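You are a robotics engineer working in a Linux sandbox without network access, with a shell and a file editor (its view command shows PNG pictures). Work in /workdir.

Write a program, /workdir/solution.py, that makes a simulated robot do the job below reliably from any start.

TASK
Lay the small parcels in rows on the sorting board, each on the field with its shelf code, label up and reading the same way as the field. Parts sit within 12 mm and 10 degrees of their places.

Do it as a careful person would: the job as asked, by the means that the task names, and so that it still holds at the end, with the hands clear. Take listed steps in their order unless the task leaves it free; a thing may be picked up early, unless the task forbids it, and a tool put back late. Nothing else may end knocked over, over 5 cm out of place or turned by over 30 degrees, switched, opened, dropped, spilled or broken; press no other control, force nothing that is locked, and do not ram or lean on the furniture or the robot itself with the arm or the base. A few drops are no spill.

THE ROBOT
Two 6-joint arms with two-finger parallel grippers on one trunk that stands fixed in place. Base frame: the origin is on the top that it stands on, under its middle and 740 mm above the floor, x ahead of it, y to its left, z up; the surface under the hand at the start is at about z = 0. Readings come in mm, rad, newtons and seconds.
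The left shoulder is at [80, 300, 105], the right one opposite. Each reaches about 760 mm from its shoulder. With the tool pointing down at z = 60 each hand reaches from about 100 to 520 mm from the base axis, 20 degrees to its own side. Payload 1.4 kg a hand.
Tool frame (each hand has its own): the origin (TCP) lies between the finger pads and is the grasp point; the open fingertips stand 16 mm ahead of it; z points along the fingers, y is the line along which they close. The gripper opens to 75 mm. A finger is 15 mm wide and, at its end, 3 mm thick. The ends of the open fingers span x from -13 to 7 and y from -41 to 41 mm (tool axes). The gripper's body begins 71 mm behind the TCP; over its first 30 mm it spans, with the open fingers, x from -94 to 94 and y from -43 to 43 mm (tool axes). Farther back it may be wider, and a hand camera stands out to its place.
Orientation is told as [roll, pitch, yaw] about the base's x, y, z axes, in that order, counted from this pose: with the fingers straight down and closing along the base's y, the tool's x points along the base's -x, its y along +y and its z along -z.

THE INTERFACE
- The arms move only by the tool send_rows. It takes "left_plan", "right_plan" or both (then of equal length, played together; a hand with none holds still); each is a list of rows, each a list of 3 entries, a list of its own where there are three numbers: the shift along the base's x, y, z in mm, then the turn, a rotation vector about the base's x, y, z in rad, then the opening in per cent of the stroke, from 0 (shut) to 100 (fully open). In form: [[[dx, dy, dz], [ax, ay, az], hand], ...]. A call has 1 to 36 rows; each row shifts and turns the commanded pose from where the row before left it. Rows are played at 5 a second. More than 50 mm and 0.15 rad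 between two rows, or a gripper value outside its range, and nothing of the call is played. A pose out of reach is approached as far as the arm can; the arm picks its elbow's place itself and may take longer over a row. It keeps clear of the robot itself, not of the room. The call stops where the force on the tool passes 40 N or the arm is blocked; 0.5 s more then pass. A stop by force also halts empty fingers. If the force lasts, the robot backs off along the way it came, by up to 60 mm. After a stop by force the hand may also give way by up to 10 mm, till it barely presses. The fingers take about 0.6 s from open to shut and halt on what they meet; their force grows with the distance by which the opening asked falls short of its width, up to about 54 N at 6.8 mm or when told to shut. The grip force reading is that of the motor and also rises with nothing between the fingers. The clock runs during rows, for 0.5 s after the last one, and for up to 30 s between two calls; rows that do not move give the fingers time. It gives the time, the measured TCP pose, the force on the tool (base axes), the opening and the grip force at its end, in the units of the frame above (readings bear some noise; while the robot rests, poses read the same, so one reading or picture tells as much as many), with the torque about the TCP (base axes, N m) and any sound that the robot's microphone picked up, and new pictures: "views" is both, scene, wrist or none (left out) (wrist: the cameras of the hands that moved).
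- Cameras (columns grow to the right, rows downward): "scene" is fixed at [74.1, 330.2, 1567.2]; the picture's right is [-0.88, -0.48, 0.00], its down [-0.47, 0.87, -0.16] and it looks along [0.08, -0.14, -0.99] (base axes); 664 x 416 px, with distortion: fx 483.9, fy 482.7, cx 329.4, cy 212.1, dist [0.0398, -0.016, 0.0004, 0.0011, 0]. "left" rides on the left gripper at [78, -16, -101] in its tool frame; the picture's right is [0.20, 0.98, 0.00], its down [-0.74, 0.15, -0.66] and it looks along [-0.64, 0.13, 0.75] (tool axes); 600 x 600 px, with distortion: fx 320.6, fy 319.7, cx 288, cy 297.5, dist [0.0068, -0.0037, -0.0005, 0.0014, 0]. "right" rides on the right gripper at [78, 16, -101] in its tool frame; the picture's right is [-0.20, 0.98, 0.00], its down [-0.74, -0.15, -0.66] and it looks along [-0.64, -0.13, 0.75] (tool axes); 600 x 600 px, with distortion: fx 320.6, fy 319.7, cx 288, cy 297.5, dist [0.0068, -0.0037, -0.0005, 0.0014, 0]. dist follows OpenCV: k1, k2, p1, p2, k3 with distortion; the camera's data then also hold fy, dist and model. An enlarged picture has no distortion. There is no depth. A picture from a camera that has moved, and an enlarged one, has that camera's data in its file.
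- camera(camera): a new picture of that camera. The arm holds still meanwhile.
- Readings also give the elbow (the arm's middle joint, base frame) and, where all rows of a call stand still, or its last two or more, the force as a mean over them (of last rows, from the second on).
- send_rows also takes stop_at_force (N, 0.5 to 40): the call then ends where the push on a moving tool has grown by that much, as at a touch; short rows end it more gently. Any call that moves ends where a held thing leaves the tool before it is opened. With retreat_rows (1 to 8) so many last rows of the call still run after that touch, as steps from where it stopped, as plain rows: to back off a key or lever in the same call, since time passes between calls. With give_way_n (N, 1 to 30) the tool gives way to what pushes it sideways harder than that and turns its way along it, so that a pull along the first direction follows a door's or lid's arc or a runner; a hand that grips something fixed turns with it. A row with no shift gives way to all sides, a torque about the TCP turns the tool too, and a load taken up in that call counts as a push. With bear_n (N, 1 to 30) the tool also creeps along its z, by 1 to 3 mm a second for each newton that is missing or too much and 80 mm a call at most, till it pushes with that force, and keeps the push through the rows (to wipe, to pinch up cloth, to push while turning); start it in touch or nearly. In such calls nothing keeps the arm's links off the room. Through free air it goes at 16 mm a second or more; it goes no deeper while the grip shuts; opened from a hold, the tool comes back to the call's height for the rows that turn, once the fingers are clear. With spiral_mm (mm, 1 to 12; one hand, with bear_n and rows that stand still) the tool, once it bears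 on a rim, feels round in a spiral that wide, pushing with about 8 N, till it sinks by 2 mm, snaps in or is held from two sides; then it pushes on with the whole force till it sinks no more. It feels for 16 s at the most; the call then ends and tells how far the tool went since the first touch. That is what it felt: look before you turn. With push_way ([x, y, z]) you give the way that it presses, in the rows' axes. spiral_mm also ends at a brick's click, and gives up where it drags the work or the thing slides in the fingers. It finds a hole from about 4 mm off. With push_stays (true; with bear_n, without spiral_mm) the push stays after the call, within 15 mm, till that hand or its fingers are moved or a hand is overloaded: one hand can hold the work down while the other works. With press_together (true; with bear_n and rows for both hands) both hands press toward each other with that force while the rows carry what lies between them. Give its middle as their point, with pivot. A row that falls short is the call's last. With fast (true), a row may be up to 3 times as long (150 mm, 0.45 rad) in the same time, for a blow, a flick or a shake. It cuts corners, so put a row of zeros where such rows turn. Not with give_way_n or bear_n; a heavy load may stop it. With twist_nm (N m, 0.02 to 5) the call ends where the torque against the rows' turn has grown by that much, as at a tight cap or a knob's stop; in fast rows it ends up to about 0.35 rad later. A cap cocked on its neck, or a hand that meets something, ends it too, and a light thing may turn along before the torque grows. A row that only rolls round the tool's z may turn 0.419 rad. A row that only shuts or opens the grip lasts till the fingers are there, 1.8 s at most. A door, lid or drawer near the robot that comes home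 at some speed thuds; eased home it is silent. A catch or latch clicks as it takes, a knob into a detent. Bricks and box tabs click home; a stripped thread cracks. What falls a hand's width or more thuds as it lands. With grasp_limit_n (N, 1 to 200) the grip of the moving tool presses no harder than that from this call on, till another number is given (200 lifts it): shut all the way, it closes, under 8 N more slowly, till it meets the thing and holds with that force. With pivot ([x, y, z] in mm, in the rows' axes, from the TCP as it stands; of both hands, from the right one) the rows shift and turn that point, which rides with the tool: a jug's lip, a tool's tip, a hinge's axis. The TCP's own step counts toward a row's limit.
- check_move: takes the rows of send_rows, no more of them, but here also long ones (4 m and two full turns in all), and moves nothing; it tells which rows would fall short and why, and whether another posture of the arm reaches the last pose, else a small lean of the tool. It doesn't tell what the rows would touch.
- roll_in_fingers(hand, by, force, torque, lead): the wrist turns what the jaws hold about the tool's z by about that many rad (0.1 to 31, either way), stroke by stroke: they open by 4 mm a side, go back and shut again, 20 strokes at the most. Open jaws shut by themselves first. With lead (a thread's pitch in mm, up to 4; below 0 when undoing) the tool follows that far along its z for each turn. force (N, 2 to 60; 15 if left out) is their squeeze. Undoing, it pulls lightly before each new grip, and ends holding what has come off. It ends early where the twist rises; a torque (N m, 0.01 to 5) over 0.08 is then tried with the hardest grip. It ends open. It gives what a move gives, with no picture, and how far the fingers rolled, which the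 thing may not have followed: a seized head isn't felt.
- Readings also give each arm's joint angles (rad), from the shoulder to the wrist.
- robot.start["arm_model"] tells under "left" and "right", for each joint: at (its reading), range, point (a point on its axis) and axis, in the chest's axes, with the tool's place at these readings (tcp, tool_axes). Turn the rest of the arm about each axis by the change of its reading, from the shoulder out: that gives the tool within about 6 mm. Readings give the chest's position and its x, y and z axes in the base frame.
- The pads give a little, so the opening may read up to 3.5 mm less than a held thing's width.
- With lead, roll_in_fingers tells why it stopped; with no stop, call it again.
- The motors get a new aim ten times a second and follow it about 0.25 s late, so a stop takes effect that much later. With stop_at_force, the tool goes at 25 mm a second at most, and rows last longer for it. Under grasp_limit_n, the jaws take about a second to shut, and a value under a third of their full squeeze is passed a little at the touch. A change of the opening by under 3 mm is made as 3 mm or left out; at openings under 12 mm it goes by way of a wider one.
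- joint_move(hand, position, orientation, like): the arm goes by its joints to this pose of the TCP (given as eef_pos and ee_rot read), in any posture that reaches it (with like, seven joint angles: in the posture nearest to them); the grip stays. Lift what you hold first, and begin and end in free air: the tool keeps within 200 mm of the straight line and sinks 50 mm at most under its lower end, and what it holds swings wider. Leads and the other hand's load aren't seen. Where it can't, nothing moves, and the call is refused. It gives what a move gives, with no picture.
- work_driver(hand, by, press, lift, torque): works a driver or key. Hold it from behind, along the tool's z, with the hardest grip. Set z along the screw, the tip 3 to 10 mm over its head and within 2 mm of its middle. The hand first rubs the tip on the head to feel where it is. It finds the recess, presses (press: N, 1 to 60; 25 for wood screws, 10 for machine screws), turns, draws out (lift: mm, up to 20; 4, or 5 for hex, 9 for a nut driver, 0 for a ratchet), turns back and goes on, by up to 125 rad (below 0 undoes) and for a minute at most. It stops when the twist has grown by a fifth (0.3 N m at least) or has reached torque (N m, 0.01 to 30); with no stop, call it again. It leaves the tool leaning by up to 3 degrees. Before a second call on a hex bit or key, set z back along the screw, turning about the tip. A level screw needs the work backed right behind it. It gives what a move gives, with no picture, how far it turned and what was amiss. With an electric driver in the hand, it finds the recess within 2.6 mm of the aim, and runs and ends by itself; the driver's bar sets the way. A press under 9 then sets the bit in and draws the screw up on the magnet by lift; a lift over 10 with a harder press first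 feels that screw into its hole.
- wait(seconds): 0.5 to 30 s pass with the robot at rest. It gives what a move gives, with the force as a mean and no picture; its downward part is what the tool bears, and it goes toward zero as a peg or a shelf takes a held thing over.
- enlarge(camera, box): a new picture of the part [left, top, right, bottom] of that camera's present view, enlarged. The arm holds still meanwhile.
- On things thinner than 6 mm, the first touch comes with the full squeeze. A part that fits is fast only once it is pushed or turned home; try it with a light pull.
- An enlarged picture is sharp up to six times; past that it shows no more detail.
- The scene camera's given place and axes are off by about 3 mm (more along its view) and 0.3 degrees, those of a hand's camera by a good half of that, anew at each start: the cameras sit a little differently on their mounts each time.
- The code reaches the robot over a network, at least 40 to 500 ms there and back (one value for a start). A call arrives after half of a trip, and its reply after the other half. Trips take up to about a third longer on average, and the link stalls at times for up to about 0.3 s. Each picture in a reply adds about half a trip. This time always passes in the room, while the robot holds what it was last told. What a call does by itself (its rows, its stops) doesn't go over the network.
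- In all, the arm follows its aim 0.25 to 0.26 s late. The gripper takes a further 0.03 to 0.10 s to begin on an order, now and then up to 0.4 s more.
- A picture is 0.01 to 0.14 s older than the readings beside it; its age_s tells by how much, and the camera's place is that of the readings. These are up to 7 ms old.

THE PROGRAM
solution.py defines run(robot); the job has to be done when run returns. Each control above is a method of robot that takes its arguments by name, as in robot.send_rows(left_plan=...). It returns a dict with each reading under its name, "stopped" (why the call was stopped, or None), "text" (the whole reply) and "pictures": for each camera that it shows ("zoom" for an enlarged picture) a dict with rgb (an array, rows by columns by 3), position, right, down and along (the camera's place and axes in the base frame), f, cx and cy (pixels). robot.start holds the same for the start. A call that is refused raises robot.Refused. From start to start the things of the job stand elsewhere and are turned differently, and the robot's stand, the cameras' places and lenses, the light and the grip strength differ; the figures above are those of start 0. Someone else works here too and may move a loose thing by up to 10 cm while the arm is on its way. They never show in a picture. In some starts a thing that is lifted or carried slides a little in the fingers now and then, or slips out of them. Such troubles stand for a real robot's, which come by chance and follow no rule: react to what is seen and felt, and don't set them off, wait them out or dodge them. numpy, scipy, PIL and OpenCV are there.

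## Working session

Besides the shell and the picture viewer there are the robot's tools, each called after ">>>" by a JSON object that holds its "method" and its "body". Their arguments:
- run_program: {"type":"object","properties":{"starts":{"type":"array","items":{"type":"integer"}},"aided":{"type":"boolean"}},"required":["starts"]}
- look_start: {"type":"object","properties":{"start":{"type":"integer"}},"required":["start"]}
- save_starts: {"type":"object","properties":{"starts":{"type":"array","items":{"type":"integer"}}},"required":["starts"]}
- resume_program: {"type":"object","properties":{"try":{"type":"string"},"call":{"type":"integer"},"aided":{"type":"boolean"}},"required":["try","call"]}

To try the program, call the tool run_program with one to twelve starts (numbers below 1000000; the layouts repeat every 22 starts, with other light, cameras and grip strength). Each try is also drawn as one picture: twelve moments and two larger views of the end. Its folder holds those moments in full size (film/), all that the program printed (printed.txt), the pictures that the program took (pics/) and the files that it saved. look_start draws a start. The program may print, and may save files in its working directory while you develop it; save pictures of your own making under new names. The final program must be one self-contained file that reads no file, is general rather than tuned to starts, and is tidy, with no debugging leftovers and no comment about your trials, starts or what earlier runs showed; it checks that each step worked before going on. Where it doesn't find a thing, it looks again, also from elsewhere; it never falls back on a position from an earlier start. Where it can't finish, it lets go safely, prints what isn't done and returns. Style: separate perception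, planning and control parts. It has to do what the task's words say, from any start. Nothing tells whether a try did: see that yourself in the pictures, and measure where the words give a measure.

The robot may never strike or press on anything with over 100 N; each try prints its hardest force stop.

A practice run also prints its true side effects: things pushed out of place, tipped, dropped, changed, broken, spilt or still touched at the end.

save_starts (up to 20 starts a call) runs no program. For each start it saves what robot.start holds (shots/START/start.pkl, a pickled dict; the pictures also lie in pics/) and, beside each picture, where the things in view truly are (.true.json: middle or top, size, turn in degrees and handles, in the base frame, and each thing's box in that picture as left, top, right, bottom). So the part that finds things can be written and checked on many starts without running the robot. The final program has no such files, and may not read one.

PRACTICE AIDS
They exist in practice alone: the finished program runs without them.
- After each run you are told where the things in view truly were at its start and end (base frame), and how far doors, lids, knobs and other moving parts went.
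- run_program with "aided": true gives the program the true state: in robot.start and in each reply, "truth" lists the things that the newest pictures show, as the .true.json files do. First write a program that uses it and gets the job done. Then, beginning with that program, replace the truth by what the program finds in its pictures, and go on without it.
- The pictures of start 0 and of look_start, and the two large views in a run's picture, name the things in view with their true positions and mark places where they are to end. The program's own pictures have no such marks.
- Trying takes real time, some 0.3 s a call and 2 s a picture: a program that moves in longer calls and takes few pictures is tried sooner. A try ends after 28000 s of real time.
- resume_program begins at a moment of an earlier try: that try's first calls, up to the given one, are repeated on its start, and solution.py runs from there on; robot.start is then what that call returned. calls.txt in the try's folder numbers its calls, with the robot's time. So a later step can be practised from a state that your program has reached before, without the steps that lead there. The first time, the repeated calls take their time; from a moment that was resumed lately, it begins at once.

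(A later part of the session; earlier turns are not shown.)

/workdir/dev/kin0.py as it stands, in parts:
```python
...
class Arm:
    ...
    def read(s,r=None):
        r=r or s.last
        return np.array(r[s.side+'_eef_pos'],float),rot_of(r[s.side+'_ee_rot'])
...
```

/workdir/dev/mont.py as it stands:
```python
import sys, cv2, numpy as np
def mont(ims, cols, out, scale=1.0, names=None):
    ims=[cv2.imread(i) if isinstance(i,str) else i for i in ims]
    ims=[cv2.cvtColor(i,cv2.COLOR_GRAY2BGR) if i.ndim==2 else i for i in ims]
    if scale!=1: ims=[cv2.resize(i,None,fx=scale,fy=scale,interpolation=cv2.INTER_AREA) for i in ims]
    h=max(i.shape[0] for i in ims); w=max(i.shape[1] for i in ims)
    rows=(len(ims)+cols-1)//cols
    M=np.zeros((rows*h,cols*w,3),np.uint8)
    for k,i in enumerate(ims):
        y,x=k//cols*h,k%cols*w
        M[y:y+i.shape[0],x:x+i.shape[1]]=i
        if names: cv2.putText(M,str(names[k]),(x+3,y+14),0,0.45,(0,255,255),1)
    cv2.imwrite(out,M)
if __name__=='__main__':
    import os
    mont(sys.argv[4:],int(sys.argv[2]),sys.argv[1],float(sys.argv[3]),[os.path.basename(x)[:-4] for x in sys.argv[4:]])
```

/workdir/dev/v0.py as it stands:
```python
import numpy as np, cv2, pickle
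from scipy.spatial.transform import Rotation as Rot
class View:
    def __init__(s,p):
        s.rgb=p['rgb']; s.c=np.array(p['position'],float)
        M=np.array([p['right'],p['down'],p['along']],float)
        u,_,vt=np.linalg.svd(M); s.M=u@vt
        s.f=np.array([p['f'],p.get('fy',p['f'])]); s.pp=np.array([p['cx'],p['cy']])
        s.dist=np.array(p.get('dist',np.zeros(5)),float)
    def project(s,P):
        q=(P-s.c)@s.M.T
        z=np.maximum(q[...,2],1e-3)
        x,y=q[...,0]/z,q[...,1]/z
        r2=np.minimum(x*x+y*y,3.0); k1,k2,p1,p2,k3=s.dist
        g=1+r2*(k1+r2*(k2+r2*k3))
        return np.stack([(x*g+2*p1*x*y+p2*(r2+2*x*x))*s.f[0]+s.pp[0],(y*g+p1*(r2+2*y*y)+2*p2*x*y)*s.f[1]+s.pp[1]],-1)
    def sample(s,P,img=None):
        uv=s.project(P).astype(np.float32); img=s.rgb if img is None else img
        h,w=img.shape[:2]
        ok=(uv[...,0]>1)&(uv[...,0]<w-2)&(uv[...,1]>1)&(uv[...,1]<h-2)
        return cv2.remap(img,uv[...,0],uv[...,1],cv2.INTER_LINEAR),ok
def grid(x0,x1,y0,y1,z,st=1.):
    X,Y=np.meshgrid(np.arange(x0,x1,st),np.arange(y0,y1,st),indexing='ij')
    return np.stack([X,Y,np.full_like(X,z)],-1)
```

```bash
cd /workdir; python3 - <<'EOF'
import sys; sys.path.insert(0,'/workdir/dev')
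from v0 import *
from mont import mont
ims=[]
for st in (2,5,10,15):
    log=pickle.load(open(f'/workdir/runs/007_start{st}/log.pkl','rb'))
    tr=[t for t in log[0][1]['truth'] if 'parcel' in t['name']]
    yc=(max(t['centre'][1] for t in tr)+min(t['centre'][1] for t in tr))/2
    G=grid(-40,540,yc-660,yc+660,0,1.0)
    out=np.zeros(G.shape,np.uint8)
    for tag,r in log:
        if tag in('scene','zoom'):
            v=View(r['pictures'][tag]); im,ok=v.sample(G); out[ok]=im[ok]
    ims.append(out[...,::-1])
    if st in(2,15):
        l=np.log(cv2.GaussianBlur(out.astype(np.float32),(0,0),1)+6)
        a=l[...,1]-l[...,0]; b=l[...,2]-l[...,0]-0.7*a
        ims.append(np.hstack([np.clip(80+a*200,0,255)[:,:660],np.clip(128+b*500,0,255)[:,:660]]).astype(np.uint8))
mont([ims[0],ims[1],ims[2],ims[3],ims[4],ims[5]],2,'/workdir/tmp/a.png',0.62)
EOF
```

```text
(no output)
```

View /workdir/tmp/a.png

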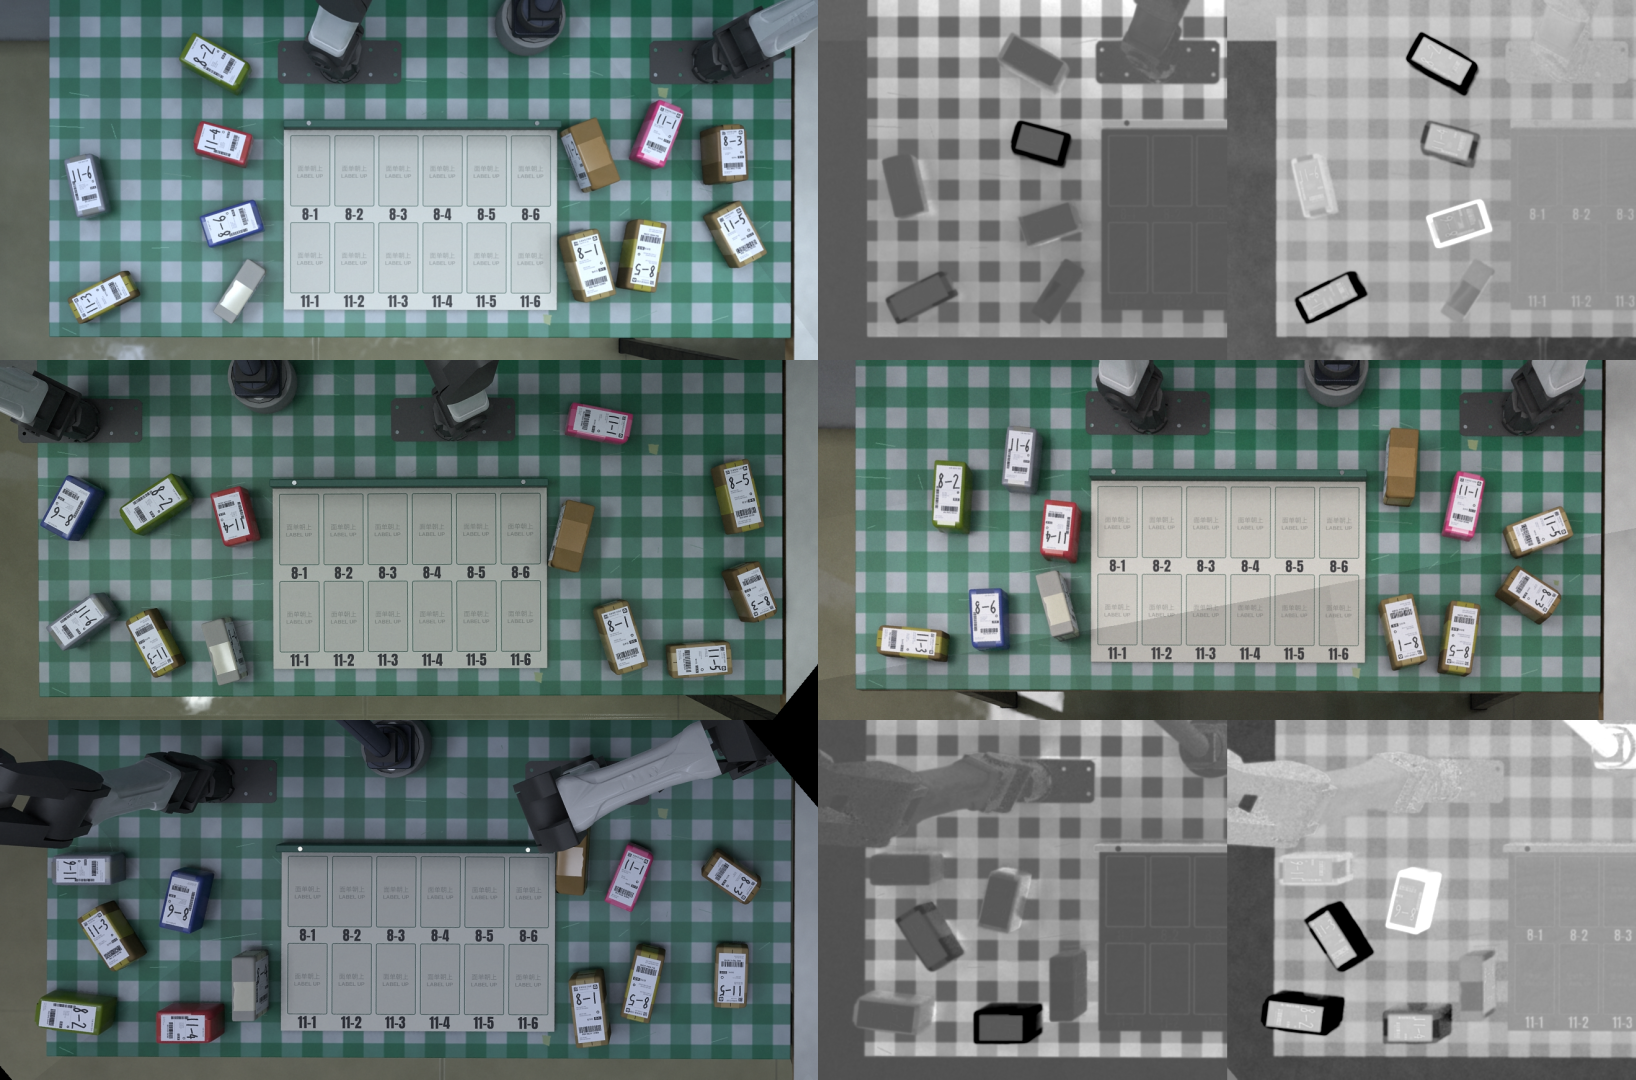

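```bash
cd /workdir; python3 - <<'EOF'
import sys; sys.path.insert(0,'/workdir/dev')
from v0 import *
from mont import mont
ims=[]
for st in (2,10):
    log=pickle.load(open(f'/workdir/runs/007_start{st}/log.pkl','rb'))
    tr=[t for t in log[0][1]['truth'] if 'parcel' in t['name']]
    for t in tr:
        if t['tilt']: continue
        a=np.radians(t['yaw']); ex=np.array([np.cos(a),np.sin(a),0]); ey=np.array([-np.sin(a),np.cos(a),0])
        U,V=np.meshgrid(np.arange(-36,36,.333),np.arange(66,-66,-.333))
        G=np.array([*t['centre'][:2],t['size'][2]])+U[...,None]*ex+V[...,None]*ey
        out=np.zeros(G.shape,np.uint8)
        for tag,r in log:
            if tag in('scene','zoom'):
                v=View(r['pictures'][tag]); im,ok=v.sample(G); out[ok]=im[ok]
        ims.append(out[...,::-1])
mont(ims,7,'/workdir/tmp/a.png',1)
EOF
```

```text
(no output)
```

View /workdir/tmp/a.png

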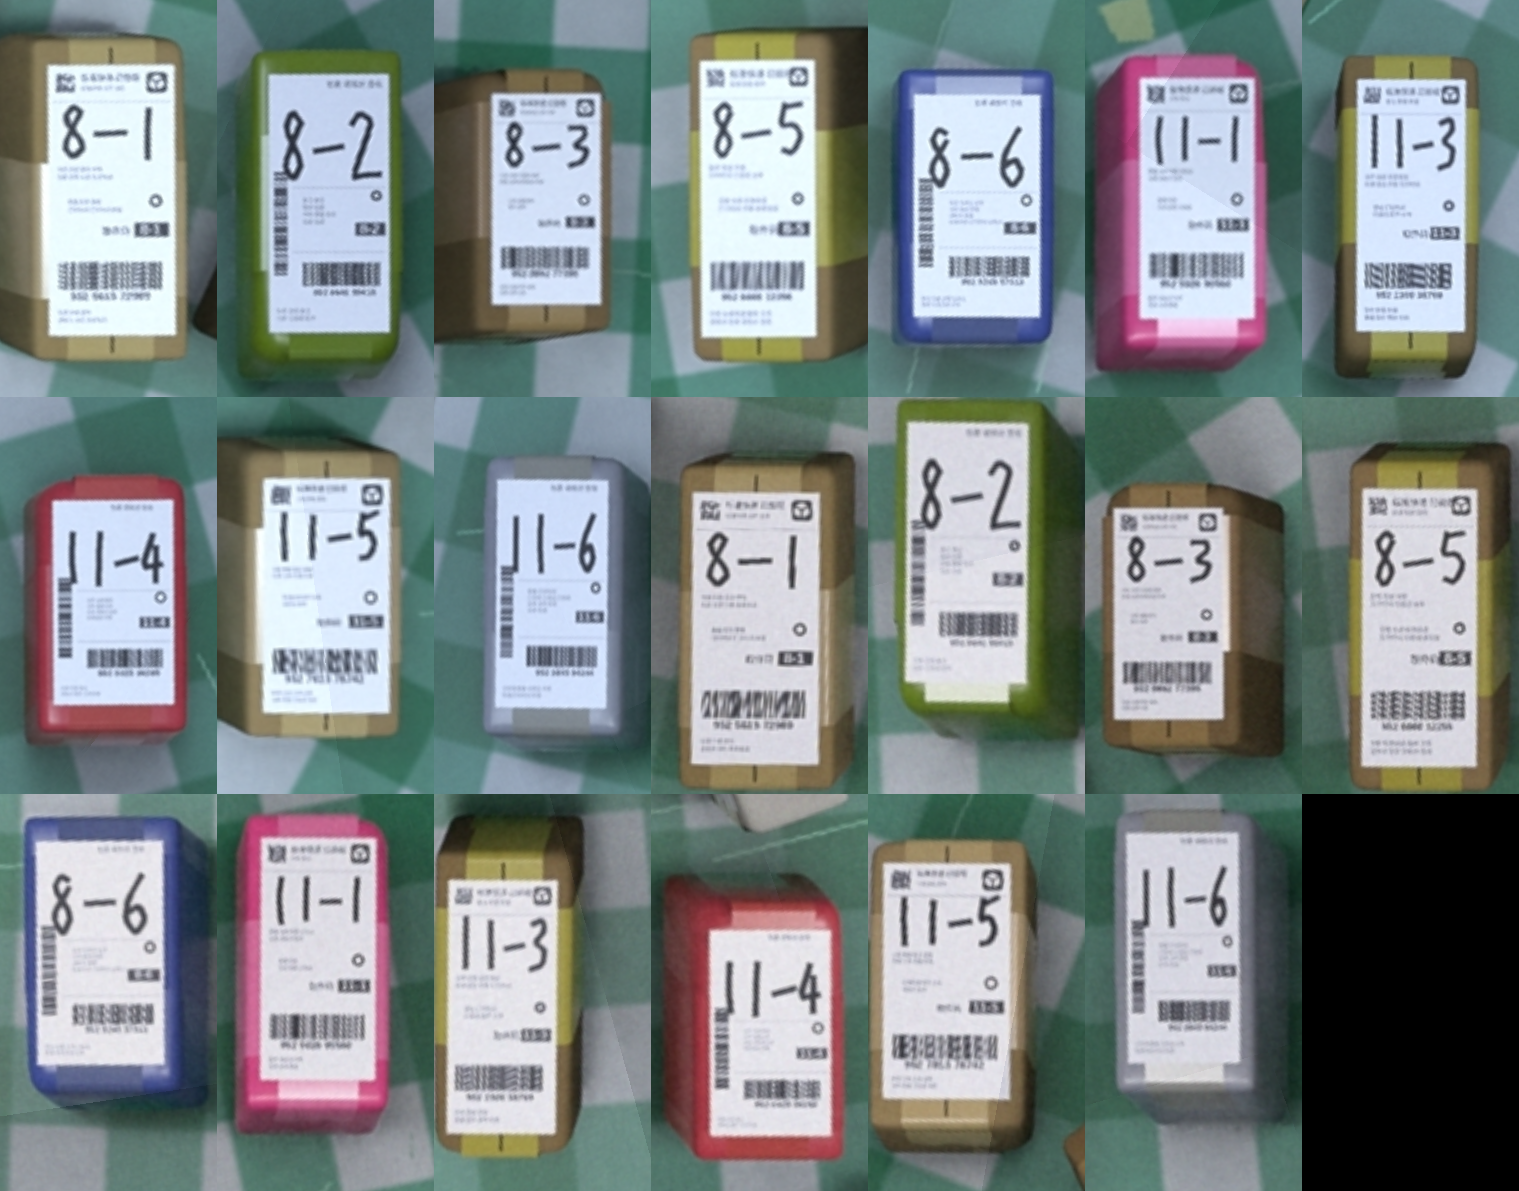

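```bash
mkdir -p /workdir/src; cd /workdir/src; cat > 00_geometry.py <<'EOF'
"""Sorts small parcels onto the coded fields of a board, label up and reading like the field.

Parts: geometry, perception (pictures to places), planning (places to moves), control (moves to
rows) and the job that ties them together. Lengths are in mm, angles in rad, poses 4 x 4 matrices.
The frame of anything printed has x to the reader's right, y up the page and z out of the print.
"""
import itertools
from dataclasses import dataclass, field

import cv2
import numpy as np
from scipy.optimize import linear_sum_assignment, minimize
from scipy.spatial.transform import Rotation

# ======================================================================================
# Geometry
# ======================================================================================

SIDES = ("left", "right")
DOWN = np.diag([-1.0, 1.0, -1.0, 1.0])


def shift(x=0.0, y=0.0, z=0.0):
    pose = np.eye(4)
    pose[:3, 3] = x, y, z
    return pose


def turn(axis, angle):
    i, j = {"x": (1, 2), "y": (2, 0), "z": (0, 1)}[axis]
    pose = np.eye(4)
    pose[i, i] = pose[j, j] = np.cos(angle)
    pose[j, i] = np.sin(angle)
    pose[i, j] = -pose[j, i]
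    return pose


def level(x, y, z, yaw):
    return shift(x, y, z) @ turn("z", yaw)


def inverse(pose):
    out = np.eye(4)
    out[:3, :3] = pose[:3, :3].T
    out[:3, 3] = -pose[:3, :3].T @ pose[:3, 3]
    return out


def apply(pose, points):
    return np.asarray(points) @ pose[:3, :3].T + pose[:3, 3]


def from_step(step):
    """Pose of a six-vector: a shift followed by a rotation vector."""
    pose = shift(*step[:3])
    pose[:3, :3] = Rotation.from_rotvec(step[3:]).as_matrix()
    return pose


def to_step(pose):
    return np.r_[pose[:3, 3], Rotation.from_matrix(pose[:3, :3]).as_rotvec()]


def difference(start, goal):
    """Shift and rotation vector, both in base axes, that lead from one pose to another."""
    rotation = Rotation.from_matrix(goal[:3, :3] @ start[:3, :3].T).as_rotvec()
    return np.r_[goal[:3, 3] - start[:3, 3], rotation]


def moved(pose, step):
    out = pose.copy()
    out[:3, 3] += step[:3]
    out[:3, :3] = Rotation.from_rotvec(step[3:]).as_matrix() @ pose[:3, :3]
    return out


def gap(a, b):
    """Distance and angle between two poses."""
    step = difference(a, b)
    return np.linalg.norm(step[:3]), np.linalg.norm(step[3:])


def yaw_of(pose):
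    return np.arctan2(pose[1, 0] - pose[0, 1], pose[0, 0] + pose[1, 1])


def wrap(angle, period=2 * np.pi):
    return (angle + period / 2) % period - period / 2


CORNERS = np.array(list(itertools.product((-0.5, 0.5), (-0.5, 0.5), (-1.0, 0.0))))


@dataclass(eq=False)
class Box:
    """A cuboid, given by the pose of the middle of its top and its size along that pose's axes."""
    pose: np.ndarray
    size: np.ndarray

    def corners(self, margin=0.0):
        return apply(self.pose @ shift(z=margin), CORNERS * (self.size + 2 * margin))

    def distance(self, points):
        """Signed distance of points from the surface."""
        local = apply(inverse(self.pose), points)
        local[..., 2] += self.size[2] / 2
        excess = np.abs(local) - self.size / 2
        return np.linalg.norm(np.maximum(excess, 0), axis=-1) + np.minimum(excess.max(-1), 0)


EOF
cat > 10_views.py <<'EOF'
# ======================================================================================
# Perception: views and planar alignment
# ======================================================================================

def blur(image, sigma):
    return cv2.GaussianBlur(image.astype(np.float32), (0, 0), sigma)


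def masked_blur(image, weight, sigma):
    weight = weight.astype(np.float32)
    if image.ndim == 3:
        return blur(image * weight[..., None], sigma) / (blur(weight, sigma)[..., None] + 1e-6)
    return blur(image * weight, sigma) / (blur(weight, sigma) + 1e-6)


def disc(radius):
    size = 2 * int(round(radius)) + 1
    return cv2.getStructuringElement(cv2.MORPH_ELLIPSE, (size, size))


def morph(mask, operation, radius):
    return cv2.morphologyEx(mask.astype(np.uint8), operation, disc(radius)) > 0


def log_colour(rgb):
    return np.log(rgb.astype(np.float32) + 6.0)


def fill_hull(image, pixels, value):
    hull = cv2.convexHull(np.clip(pixels, -2e4, 2e4).astype(np.float32))
    cv2.fillConvexPoly(image, np.round(hull).astype(np.int32), value)


@dataclass(eq=False)
class Sheet:
    """A pixel grid laid on a plane, centred on the origin of the plane's frame."""
    pose: np.ndarray
    shape: tuple
    pitch: float

    @classmethod
    def covering(cls, pose, width, height, pitch):
        return cls(pose, (int(round(height / pitch)), int(round(width / pitch))), pitch)

    def local(self, pixels=None):
        if pixels is None:
            pixels = np.stack(np.meshgrid(np.arange(self.shape[1]), np.arange(self.shape[0])), -1)
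        pixels = np.asarray(pixels, np.float32)
        x = (pixels[..., 0] - (self.shape[1] - 1) / 2) * self.pitch
        y = ((self.shape[0] - 1) / 2 - pixels[..., 1]) * self.pitch
        return np.stack([x, y, np.zeros_like(x)], -1)

    def points(self, pixels=None):
        return apply(self.pose, self.local(pixels))

    def pixels(self, points):
        local = apply(inverse(self.pose), points) / self.pitch
        return np.stack([local[..., 0] + (self.shape[1] - 1) / 2,
                         (self.shape[0] - 1) / 2 - local[..., 1]], -1)

    def sample(self, image, points):
        where = self.pixels(points).astype(np.float32)
        return cv2.remap(image, where[..., 0], where[..., 1], cv2.INTER_LINEAR)

    def frame_of(self, rectangle):
        """Pose and size of an OpenCV rotated rectangle, with y along its longer side."""
        centre, size, angle = rectangle
        yaw = -np.radians(angle) + (np.pi / 2 if size[0] > size[1] else 0.0)
        return self.pose @ level(*self.local(centre), yaw), np.sort(size) * self.pitch


class View:
    """A picture without lens distortion, with its camera's pose and a mask of the usable pixels."""

    def __init__(self, rgb, pose, matrix, usable=None):
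        self.rgb, self.pose, self.matrix = rgb, pose, matrix
        self.usable = np.ones(rgb.shape[:2], np.uint8) if usable is None else usable

    @classmethod
    def of(cls, picture):
        left, _, right = np.linalg.svd(np.array([picture["right"], picture["down"], picture["along"]]).T)
        pose = shift(*picture["position"])
        pose[:3, :3] = left @ right
        matrix = np.array([[picture["f"], 0, picture["cx"]],
                           [0, picture.get("fy", picture["f"]), picture["cy"]], [0, 0, 1]], float)
        rgb = np.ascontiguousarray(picture["rgb"])
        usable = np.zeros(rgb.shape[:2], np.uint8)
        usable[2:-2, 2:-2] = 1
        if picture.get("dist") is not None:
            lens = np.array(picture["dist"], float)
            rgb, usable = cv2.undistort(rgb, matrix, lens), cv2.undistort(usable, matrix, lens)
        return cls(rgb, pose, matrix, usable)

    @property
    def eye(self):
        return self.pose[:3, 3]

    def project(self, points):
        rays = apply(inverse(self.pose), points) @ self.matrix.T
        return rays[..., :2] / np.maximum(rays[..., 2:], 1.0)

    def on_plane(self, pixels, height):
        """The points at that height which show at these pixels."""
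        pixels = np.asarray(pixels, float)
        rays = np.concatenate([pixels, np.ones_like(pixels[..., :1])], -1)
        rays = rays @ np.linalg.inv(self.matrix).T @ self.pose[:3, :3].T
        return self.eye + rays * (height - self.eye[2]) / np.minimum(rays[..., 2:], -1e-3)

    def sample(self, points, image=None, usable=None):
        where = np.clip(self.project(points), -10, 2e4).astype(np.float32)
        image = self.rgb if image is None else image
        usable = self.usable if usable is None else usable
        return (cv2.remap(image, where[..., 0], where[..., 1], cv2.INTER_LINEAR, borderMode=cv2.BORDER_REPLICATE),
                cv2.remap(usable, where[..., 0], where[..., 1], cv2.INTER_NEAREST) > 0)

    def without(self, boxes, margin):
        """The usable mask, less what these boxes cover."""
        usable = self.usable.copy()
        for box in boxes:
            corners = box.corners(margin)
            if apply(inverse(self.pose), corners)[:, 2].max() > 10:
                fill_hull(usable, self.project(corners), 0)
        return usable


def overhead_view(overview, tiles, sheet):
    """Joins enlarged tiles of one camera to a single view straight down whose pixels are the sheet's."""
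    points = sheet.points().astype(np.float32)
    coarse, seen = overview.sample(points)
    rgb, sharp = coarse.copy(), np.zeros(sheet.shape, np.uint8)
    for tile in tiles:
        height, width = tile.rgb.shape[:2]
        outline = sheet.pixels(tile.on_plane([[0, 0], [width, 0], [0, height], [width, height]], 0.0))
        low = np.maximum(outline.min(0), 0).astype(int)
        high = np.minimum(outline.max(0), sheet.shape[::-1]).astype(int)
        if np.any(high - low < 8):
            continue
        window = np.s_[low[1]:high[1], low[0]:high[0]]
        fine, inside = tile.sample(points[window])
        both = inside & seen[window]
        if both.any():
            gain = coarse[window][both].mean(0) / np.maximum(fine[both].mean(0), 1.0)
            rgb[window][inside] = np.clip(fine[inside] * gain, 0, 255)
            sharp[window][inside] = 1
    pose = sheet.pose @ turn("x", np.pi)
    pose[:3, 3] = overview.eye
    focal, (cx, cy) = overview.eye[2] / sheet.pitch, sheet.pixels(overview.eye)
    return View(rgb, pose, np.array([[focal, 0, cx], [0, focal, cy], [0, 0, 1]]), sharp)


def tile_boxes(view, points, pitch):
    """Boxes to enlarge so that the points are seen at about this many mm a pixel."""
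    height, width = view.rgb.shape[:2]
    pixels = view.project(points)
    pixels = pixels[np.all((pixels >= 0) & (pixels < (width, height)), 1)]
    size = np.array([width, height]) / np.clip(view.eye[2] / view.matrix[0, 0] / pitch, 1.0, 6.0)
    boxes = []

    def spans(values, length):
        count = int(np.ptp(values) // (length - 6)) + 1
        edges = np.linspace(values.min(), values.max(), count + 1)
        return zip(edges[:-1], edges[1:])

    for top, bottom in spans(pixels[:, 1], size[1]) if len(pixels) else ():
        band = pixels[(pixels[:, 1] >= top - 3) & (pixels[:, 1] <= bottom + 3), 0]
        for left, right in spans(band, size[0]) if len(band) else ():
            corner = np.clip((np.array([left + right, top + bottom]) - size) / 2, 0, (width, height) - size)
            boxes.append([float(v) for v in (*corner, *(corner + size))])
    return boxes


def contrast(image, mask, sigma):
    """Detail of about the given scale, freed from shading and exposure."""
    detail = masked_blur(image, mask, sigma) - masked_blur(image, mask, 3.5 * sigma)
    return detail / np.sqrt(masked_blur(detail * detail, mask, 5 * sigma) + 0.02 ** 2) * mask


@dataclass(eq=False)
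class Pattern:
    """Log brightness of a nearly flat surface at points of its own frame."""
    points: np.ndarray
    shade: np.ndarray
    mask: np.ndarray
    pitch: float

    def fit(self, view, usable, pose, prior, spread, scales, rounds=4):
        """Moves the pattern's pose until the view shows it there.

        The pose is drawn toward the prior, with the given spread for its six parts. Returns the
        pose, the share of the visible pattern that agrees, the visible area and the information
        that the picture gave on the pose.
        """
        shade = log_colour(blur(view.rgb[..., :2].mean(-1), 0.8))
        stiffness = np.diag(1.0 / np.square(spread))
        agreement, area, information = 0.0, 0.0, np.zeros((6, 6))
        for sigma in scales:
            for _ in range(rounds):
                seen, mask = view.sample(apply(pose, self.points), shade, usable)
                mask &= self.mask
                area = mask.sum() * self.pitch ** 2
                if mask.sum() < 200:
                    return pose, 0.0, area, np.zeros((6, 6))
                information, pull, agreement = self._equations(
                    contrast(self.shade, mask, sigma), contrast(seen, mask, sigma), mask, sigma,
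                    apply(inverse(pose), view.eye))
                step = np.linalg.solve(information + stiffness, pull + stiffness @ to_step(inverse(pose) @ prior))
                pose = pose @ from_step(step)
                if np.abs(step * [1, 1, 1, 100, 100, 100]).max() < 0.06 * sigma * self.pitch:
                    break
        return pose, agreement, area, information

    def _equations(self, model, seen, mask, sigma, eye):
        window = 4 * sigma
        energy = blur(model * model + seen * seen, window) / 2 + 0.02
        likeness = blur(model * seen, window) / energy
        inner = morph(mask, cv2.MORPH_ERODE, max(1.0, sigma))
        strength = (model * model)[inner]
        agreement = float((strength * np.clip(likeness[inner], 0, 1)).sum() / (strength.sum() + 1e-6))
        rows, columns = np.gradient((model + seen) / 2, self.pitch)
        weight = (np.clip(likeness + 0.15, 0, 1) ** 3 * inner)[::2, ::2]
        used = weight > 0.01
        gx, gy, error, points = (a[::2, ::2][used] for a in (columns, -rows, model - seen, self.points))
        gz = (gx * (points[:, 0] - eye[0]) + gy * (points[:, 1] - eye[1])) / eye[2]
        slope = np.stack([gx, gy, gz], 1)
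        jacobian = np.hstack([slope, np.cross(points, slope)])
        weighted = jacobian * (weight[used] / (2.0 * sigma * sigma))[:, None]
        return weighted.T @ jacobian, weighted.T @ error, agreement


EOF
cat > 20_table.py <<'EOF'
# ======================================================================================
# Perception: cloth and board
# ======================================================================================

TABLE_FRAME = level(260.0, 0.0, 0.0, np.pi / 2)
SURVEY_SHEET = Sheet.covering(TABLE_FRAME, 1860, 720, 0.75)
MAP_SHEET = Sheet.covering(TABLE_FRAME, 1860, 720, 1.5)
BOARD_TOP = 3.0
RAIL_SIZE = (14.0, 22.0)


def cloth_mask(colour, pitch):
    """Where the green checks lie, with the pale ones between them."""
    green = blur(colour[..., 1] - np.maximum(colour[..., 0], colour[..., 2] - 0.1), 2.0 / pitch)
    mask = morph(green > 0.45 * np.percentile(green, 88), cv2.MORPH_OPEN, 5 / pitch)
    return mask


def table_outline(view):
    """Corners of the rectangle that the cloth covers, or None."""
    sheet = Sheet.covering(TABLE_FRAME, 2200, 900, 4.0)
    rgb, seen = view.sample(sheet.points())
    mask = morph(cloth_mask(log_colour(rgb), sheet.pitch) & seen, cv2.MORPH_CLOSE, 6)
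    contours = cv2.findContours(mask.astype(np.uint8), cv2.RETR_EXTERNAL, cv2.CHAIN_APPROX_SIMPLE)[0]
    contours = [c for c in contours if cv2.contourArea(c) * sheet.pitch ** 2 > 8000]
    return sheet.points(cv2.boxPoints(cv2.minAreaRect(np.vstack(contours)))) if contours else None


def repeat_pattern(colour, weight):
    """Continues a cloth's repeating pattern over the whole image from the pixels with weight."""
    green = (colour[..., 1] - colour[..., 0])[::2, ::2]
    green = (green - masked_blur(green, weight[::2, ::2], 20)) * weight[::2, ::2]
    spectrum = np.abs(np.fft.fft2(green, (1024, 2048)))
    waves = np.stack(np.meshgrid(np.fft.fftfreq(1024), np.fft.fftfreq(2048), indexing="ij"), -1)
    spectrum[np.linalg.norm(waves, axis=-1) < 0.015] = 0
    grid = np.stack(np.meshgrid(*map(np.arange, colour.shape[:2]), indexing="ij"), -1) / 2.0
    u, v = (grid / grid.max((0, 1)) * 2 - 1).transpose(2, 0, 1)
    terms = np.stack([np.ones_like(u), u, v, u * u, u * v, v * v], -1).astype(np.float32)
    bins, cell = 48, 0
    for _ in range(2):
        wave = waves[np.unravel_index(spectrum.argmax(), spectrum.shape)]
        spectrum[np.abs(waves @ wave) > 0.5 * np.linalg.norm(waves, axis=-1) * np.linalg.norm(wave)] = 0
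        phase = 2 * np.pi * grid @ wave
        for _ in range(3):
            beat = green * np.exp(-1j * phase[::2, ::2])
            beat = (blur(beat.real, 22) + 1j * blur(beat.imag, 22))[::5, ::5].ravel()
            trust = np.abs(beat) ** 3
            mean = np.angle((beat * trust).sum())
            rest = np.angle(beat * np.exp(-1j * mean))
            design = terms[::10, ::10].reshape(-1, 6) * trust[:, None]
            phase = phase + mean + terms @ np.linalg.lstsq(design, rest * trust, rcond=None)[0]
        cell = cell * bins + np.floor(phase / (2 * np.pi) * bins).astype(int) % bins
    trust = weight.astype(np.float32)
    for _ in range(4):
        total = np.bincount(cell.ravel(), trust.ravel(), bins * bins) + 1e-6
        tile = np.stack([np.bincount(cell.ravel(), (colour[..., c] * trust).ravel(), bins * bins) / total
                         for c in range(3)], -1)
        model = tile[cell].astype(np.float32)
        trust = weight / (1 + (np.linalg.norm(hue(colour) - hue(model), axis=-1) / 0.08) ** 4)
    return model


def hue(colour):
    """Two colour axes that shade doesn't change: greenness, and blueness apart from it."""
    green = colour[..., 1] - colour[..., 0]
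    return np.stack([green, 2.0 * (colour[..., 2] - colour[..., 0] - 0.7 * green)], -1)


@dataclass(eq=False)
class Board:
    plate: Box
    rail: Box
    fields: dict


def find_fields(view):
    """Poses and sizes of the outlined, empty fields."""
    sheet = Sheet(shift(z=BOARD_TOP) @ SURVEY_SHEET.pose, SURVEY_SHEET.shape, SURVEY_SHEET.pitch)
    rgb, seen = view.sample(sheet.points().astype(np.float32))
    colour = log_colour(blur(rgb, 0.6))
    line = cv2.morphologyEx(colour[..., 0], cv2.MORPH_BLACKHAT, disc(4)) > 0.11
    pale = ~morph(line, cv2.MORPH_DILATE, 1) & ~cloth_mask(colour, sheet.pitch) & seen
    found = []
    for contour in cv2.findContours(pale.astype(np.uint8), cv2.RETR_LIST, cv2.CHAIN_APPROX_SIMPLE)[0]:
        rectangle = cv2.minAreaRect(contour)
        pose, size = sheet.frame_of(rectangle)
        if 55 < size[0] < 100 and 100 < size[1] < 150 and cv2.contourArea(contour) > 0.94 * np.prod(rectangle[1]):
            found.append((pose, size + 3.0))
    if found:
        usual = np.median([size for _, size in found], 0)
        found = [(pose, size) for pose, size in found if np.abs(size - usual).max() < 3]
    return found


def find_board(view):
    """The board with the pose of each field under its code, or None unless every field reads."""
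    found = find_fields(view)
    if len(found) < 4:
        return None
    centres = np.array([pose[:3, 3] for pose, _ in found])
    size = np.median([size for _, size in found], 0)
    yaw = np.angle(sum(np.exp(2j * yaw_of(pose)) for pose, _ in found)) / 2
    best, best_score = None, 0.0
    for heading in (yaw, yaw + np.pi):
        local = apply(turn("z", -heading), centres)[:, :2]
        index = np.zeros_like(local)
        for axis in range(2):
            apart = np.abs(local[:, None, axis] - local[None, :, axis])
            near = apart[(apart > 0.9 * size[axis]) & (apart < 1.6 * size[axis])]
            if len(near):
                index[:, axis] = np.round((local[:, axis] - local[:, axis].min()) / np.median(near))
        lattice = np.linalg.lstsq(np.c_[index, np.ones(len(index))], centres, rcond=None)[0]
        heading = np.arctan2(lattice[0, 1], lattice[0, 0])
        columns, rows = index.max(0).astype(int) + 1
        fields, score = {}, 0.0
        for row in range(rows):
            poses = [level(*(np.array([column, row, 1]) @ lattice), heading) for column in range(columns)]
            codes, merit = read_row(view, [pose @ shift(y=-size[1] / 2 - 13) for pose in poses])
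            fields.update(zip(codes, poses))
            score += merit
        if len(fields) == rows * columns and score > best_score:
            span = np.linalg.norm(lattice[:2], axis=1) * (columns - 1, rows - 1) + size + (20, 35)
            middle = level(*(np.array([(columns - 1) / 2, (rows - 1) / 2, 1]) @ lattice), heading) @ shift(y=-9)
            rail = middle @ shift(y=span[1] / 2 + RAIL_SIZE[0] / 2 - 2, z=RAIL_SIZE[1] - BOARD_TOP)
            best = Board(Box(middle, np.r_[span, BOARD_TOP]), Box(rail, np.r_[span[0], RAIL_SIZE]), fields)
            best_score = score
    return best


EOF
cat > 25_reading.py <<'EOF'
# ======================================================================================
# Perception: reading codes
# ======================================================================================

# Pen paths of the characters in a box 10 wide and 20 high, y downward; some have several forms.
GLYPHS = {
    "0": [[[(5, 0), (1, 3), (0, 10), (1, 17), (5, 20), (9, 17), (10, 10), (9, 3), (5, 0)]]],
    "1": [[[(5, 0), (5, 20)]]],
    "2": [[[(0, 4), (2, 1), (5, 0), (8, 2), (9, 6), (5, 13), (0, 20), (10, 20)]]],
    "3": [[[(0, 2), (4, 0), (8, 2), (8, 6), (3, 9), (8, 11), (10, 15), (7, 19), (3, 20), (0, 18)]]],
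    "4": [[[(7, 0), (0, 13), (10, 13)], [(7.5, 0), (7.5, 20)]]],
    "5": [[[(9, 0), (2, 0), (1, 8.5), (5, 7.5), (9, 10), (10, 15), (7, 19), (3, 20), (0, 18)]]],
    "6": [[[(8, 0), (4, 2), (1, 8), (0, 14), (2, 19), (5, 20), (9, 18), (10, 13), (6, 10), (3, 11), (1, 13)]]],
    "7": [[[(0, 0), (10, 0), (4, 20)]]],
    "8": [[[(5, 0), (1, 2), (1, 6), (5, 9.5), (9, 13), (9, 18), (5, 20), (1, 18), (1, 13), (5, 9.5),
            (9, 6), (9, 2), (5, 0)]]],
    "9": [[[(9, 7), (5, 10), (1, 8), (0, 4), (4, 0), (8, 1), (10, 5), (8, 14), (5, 20)]]],
    "-": [[[(1, 11), (9, 11)]]],
}
READ_PITCH = 0.5
DIRECTIONS = 8


def stroke_maps(ink):
    """For each direction, how much every pixel looks like part of a pen stroke running that way."""
    maps = []
    along, across = np.meshgrid(np.arange(-8, 9), np.arange(-8, 9))
    for angle in np.arange(DIRECTIONS) * np.pi / DIRECTIONS:
        u = along * np.cos(angle) + across * np.sin(angle)
        v = across * np.cos(angle) - along * np.sin(angle)
        core = np.exp(-u * u / 12.0 - v * v / 2.0)
        flank = np.exp(-u * u / 12.0 - (np.abs(v) - 4) ** 2 / 2.0)
        maps.append(cv2.filter2D(ink, -1, (core / core.sum() - flank / flank.sum()).astype(np.float32)))
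    maps = np.array(maps)
    maps = np.where(maps > 0.7 * maps.max(0), maps, 0)
    return np.array([cv2.dilate(np.minimum(m / 0.45, 1.0), disc(1)) for m in maps]) - 0.5


def glyph_scores(maps, character, height):
    """The best fit of a character of this height for each place of its middle."""
    pad = int(height)
    padded = np.pad(maps, ((0, 0), (pad, pad), (pad, pad)), constant_values=-0.5)
    rows, columns = maps.shape[1:]
    best = np.full((rows, columns), -1e3, np.float32)
    widths = (0.45,) if character in "1-" else (0.36, 0.45, 0.55)
    for form, width, slant in itertools.product(GLYPHS[character], widths, (-0.06, 0.04, 0.14)):
        total = np.zeros((rows, columns), np.float32)
        for path in form:
            path = (np.array(path, float) - (5, 10)) * (width * height / 10, height / 20)
            path[:, 0] -= slant * path[:, 1]
            for start, end in zip(path[:-1], path[1:]):
                length = np.linalg.norm(end - start)
                count = int(np.ceil(length / 4))
                direction = int(round(np.arctan2(*(end - start)[::-1]) / np.pi * DIRECTIONS)) % DIRECTIONS
                for part in (np.arange(count) + 0.5) / count:
                    x, y = np.round(start + part * (end - start)).astype(int) + pad
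                    total += padded[direction, y:y + rows, x:x + columns] * np.float32(length / count)
        best = np.maximum(best, total)
    return best * READ_PITCH


def code_scores(ink, codes, heights):
    """For each code, how many mm of pen stroke it explains when written across the image."""
    maps = stroke_maps(ink)
    scores = dict.fromkeys(codes, -1e3)
    for height in np.array(heights) / READ_PITCH:
        slack = np.ones((2 * int(0.08 * height) + 1, 1), np.uint8)
        glyphs = {c: cv2.dilate(glyph_scores(maps, c, height), slack) for c in set("".join(codes))}
        for code in codes:
            total = glyphs[code[0]]
            for before, character in zip(code, code[1:]):
                room = sum(0.1 if c == "1" else 0.2 for c in (before, character)) * height
                reach = np.full_like(total, -1e3)
                for step in range(int(room), min(int(room + 0.45 * height), total.shape[1])):
                    reach[:, step:] = np.maximum(reach[:, step:], total[:, :-step])
                total = reach + glyphs[character]
            scores[code] = max(scores[code], float(total.max()))
    return scores


def ink_of(rgb):
    grey = rgb.astype(np.float32).mean(-1)
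    paper = blur(cv2.dilate(blur(grey, 1.5), disc(9)), 4)
    dark = 1 - grey / np.maximum(paper, 1.0)
    return np.clip(dark / max(np.percentile(dark, 98), 0.3), 0, 1).astype(np.float32)


def read_label(rgb, codes):
    """Scores of the codes for the handwriting on a label taken as upright."""
    return code_scores(ink_of(rgb)[:int(0.55 * len(rgb))], codes, (14.5, 16.5, 18.5, 21.0))


EOF
cat > /workdir/dev/load.py <<'EOF'
import glob, pickle, sys, time
src=''.join(open(f).read() for f in sorted(glob.glob('/workdir/src/*.py')))
open('/workdir/tmp/_all.py','w').write(src)
sys.path.insert(0,'/workdir/tmp'); sys.path.insert(0,'/workdir/dev')
from _all import *
from mont import mont
LOGS={0:'/workdir/runs/005_start0/log.pkl',**{s:f'/workdir/runs/007_start{s}/log.pkl' for s in (2,5,10,15)}}
def survey(st):
    log=pickle.load(open(LOGS[st],'rb'))
    ov=[View.of(r['pictures']['scene']) for t,r in log if t=='scene'][0]
    tiles=[View.of(r['pictures']['zoom']) for t,r in log if t=='zoom']
    import json
    tr=[t for t in json.load(open(f'/workdir/shots/{st}/pics/000_scene.true.json'))['things'] if 'parcel' in t['name']]
    return log,ov,overhead_view(ov,tiles,SURVEY_SHEET),tr
EOF
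cd /workdir; python3 - <<'EOF'
import sys; sys.path.insert(0,'/workdir/dev')
from load import *
ims=[];strips=[]
for st in (0,2,5,10,15):
    t0=time.time(); log,ov,top,tr=survey(st); t1=time.time()
    out=table_outline(ov); print(out.round(0)[:,:2].tolist())
    f=find_fields(top); t2=time.time(); print(len(f),f[0][1],t1-t0,t2-t1)
    rgb,seen=top.sample(MAP_SHEET.points(),blur(top.rgb,0.8))
    col=log_colour(rgb)
    w=morph(cloth_mask(col,1.5),cv2.MORPH_CLOSE,14)&seen
    t0=time.time(); m=repeat_pattern(col,w); print('rep',time.time()-t0)
    d=np.linalg.norm(hue(col)-hue(m),axis=-1)
    ims.append(np.clip(d*500,0,255).astype(np.uint8))
    if st in (2,15):
        for p,s in sorted(f,key=lambda a:(round(a[0][0,3]/140),a[0][1,3])):
            sh=Sheet.covering(level(*p[:3,3],np.pi/2)@shift(y=-70),64,30,0.3)
            strips.append(top.sample(sh.points())[0])
ims.append(np.clip(np.exp(m)-6,0,255).astype(np.uint8)[...,::-1])
mont(ims,2,'tmp/a.png',0.6); mont(strips,6,'tmp/b.png')
EOF
```

```text
[[-188.0, -474.0], [-188.0, 730.0], [520.0, 730.0], [520.0, -474.0]]
12 [ 62.25 111.75] 0.9942283630371094 0.279766321182251
rep 0.43620991706848145
[[-188.0, -822.0], [-188.0, 466.0], [584.0, 466.0], [584.0, -822.0]]
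12 [ 62.25 112.5 ] 0.66229248046875 0.44725680351257324
rep 0.4400820732116699
[[-188.0, -550.0], [-188.0, 838.0], [508.0, 838.0], [508.0, -550.0]]
12 [ 62.24998856 112.49997711] 0.6486227512359619 0.2877523899078369
rep 0.4301896095275879
[[-188.0, -774.0], [-188.0, 434.0], [500.0, 434.0], [500.0, -774.0]]
12 [ 62.25 112.5 ] 0.625044584274292 0.2257978916168213
rep 0.4713931083679199
[[-188.0, -594.0], [-188.0, 634.0], [512.0, 634.0], [512.0, -594.0]]
12 [ 62.25 112.5 ] 0.5821328163146973 0.2437295913696289
rep 0.4546046257019043
```

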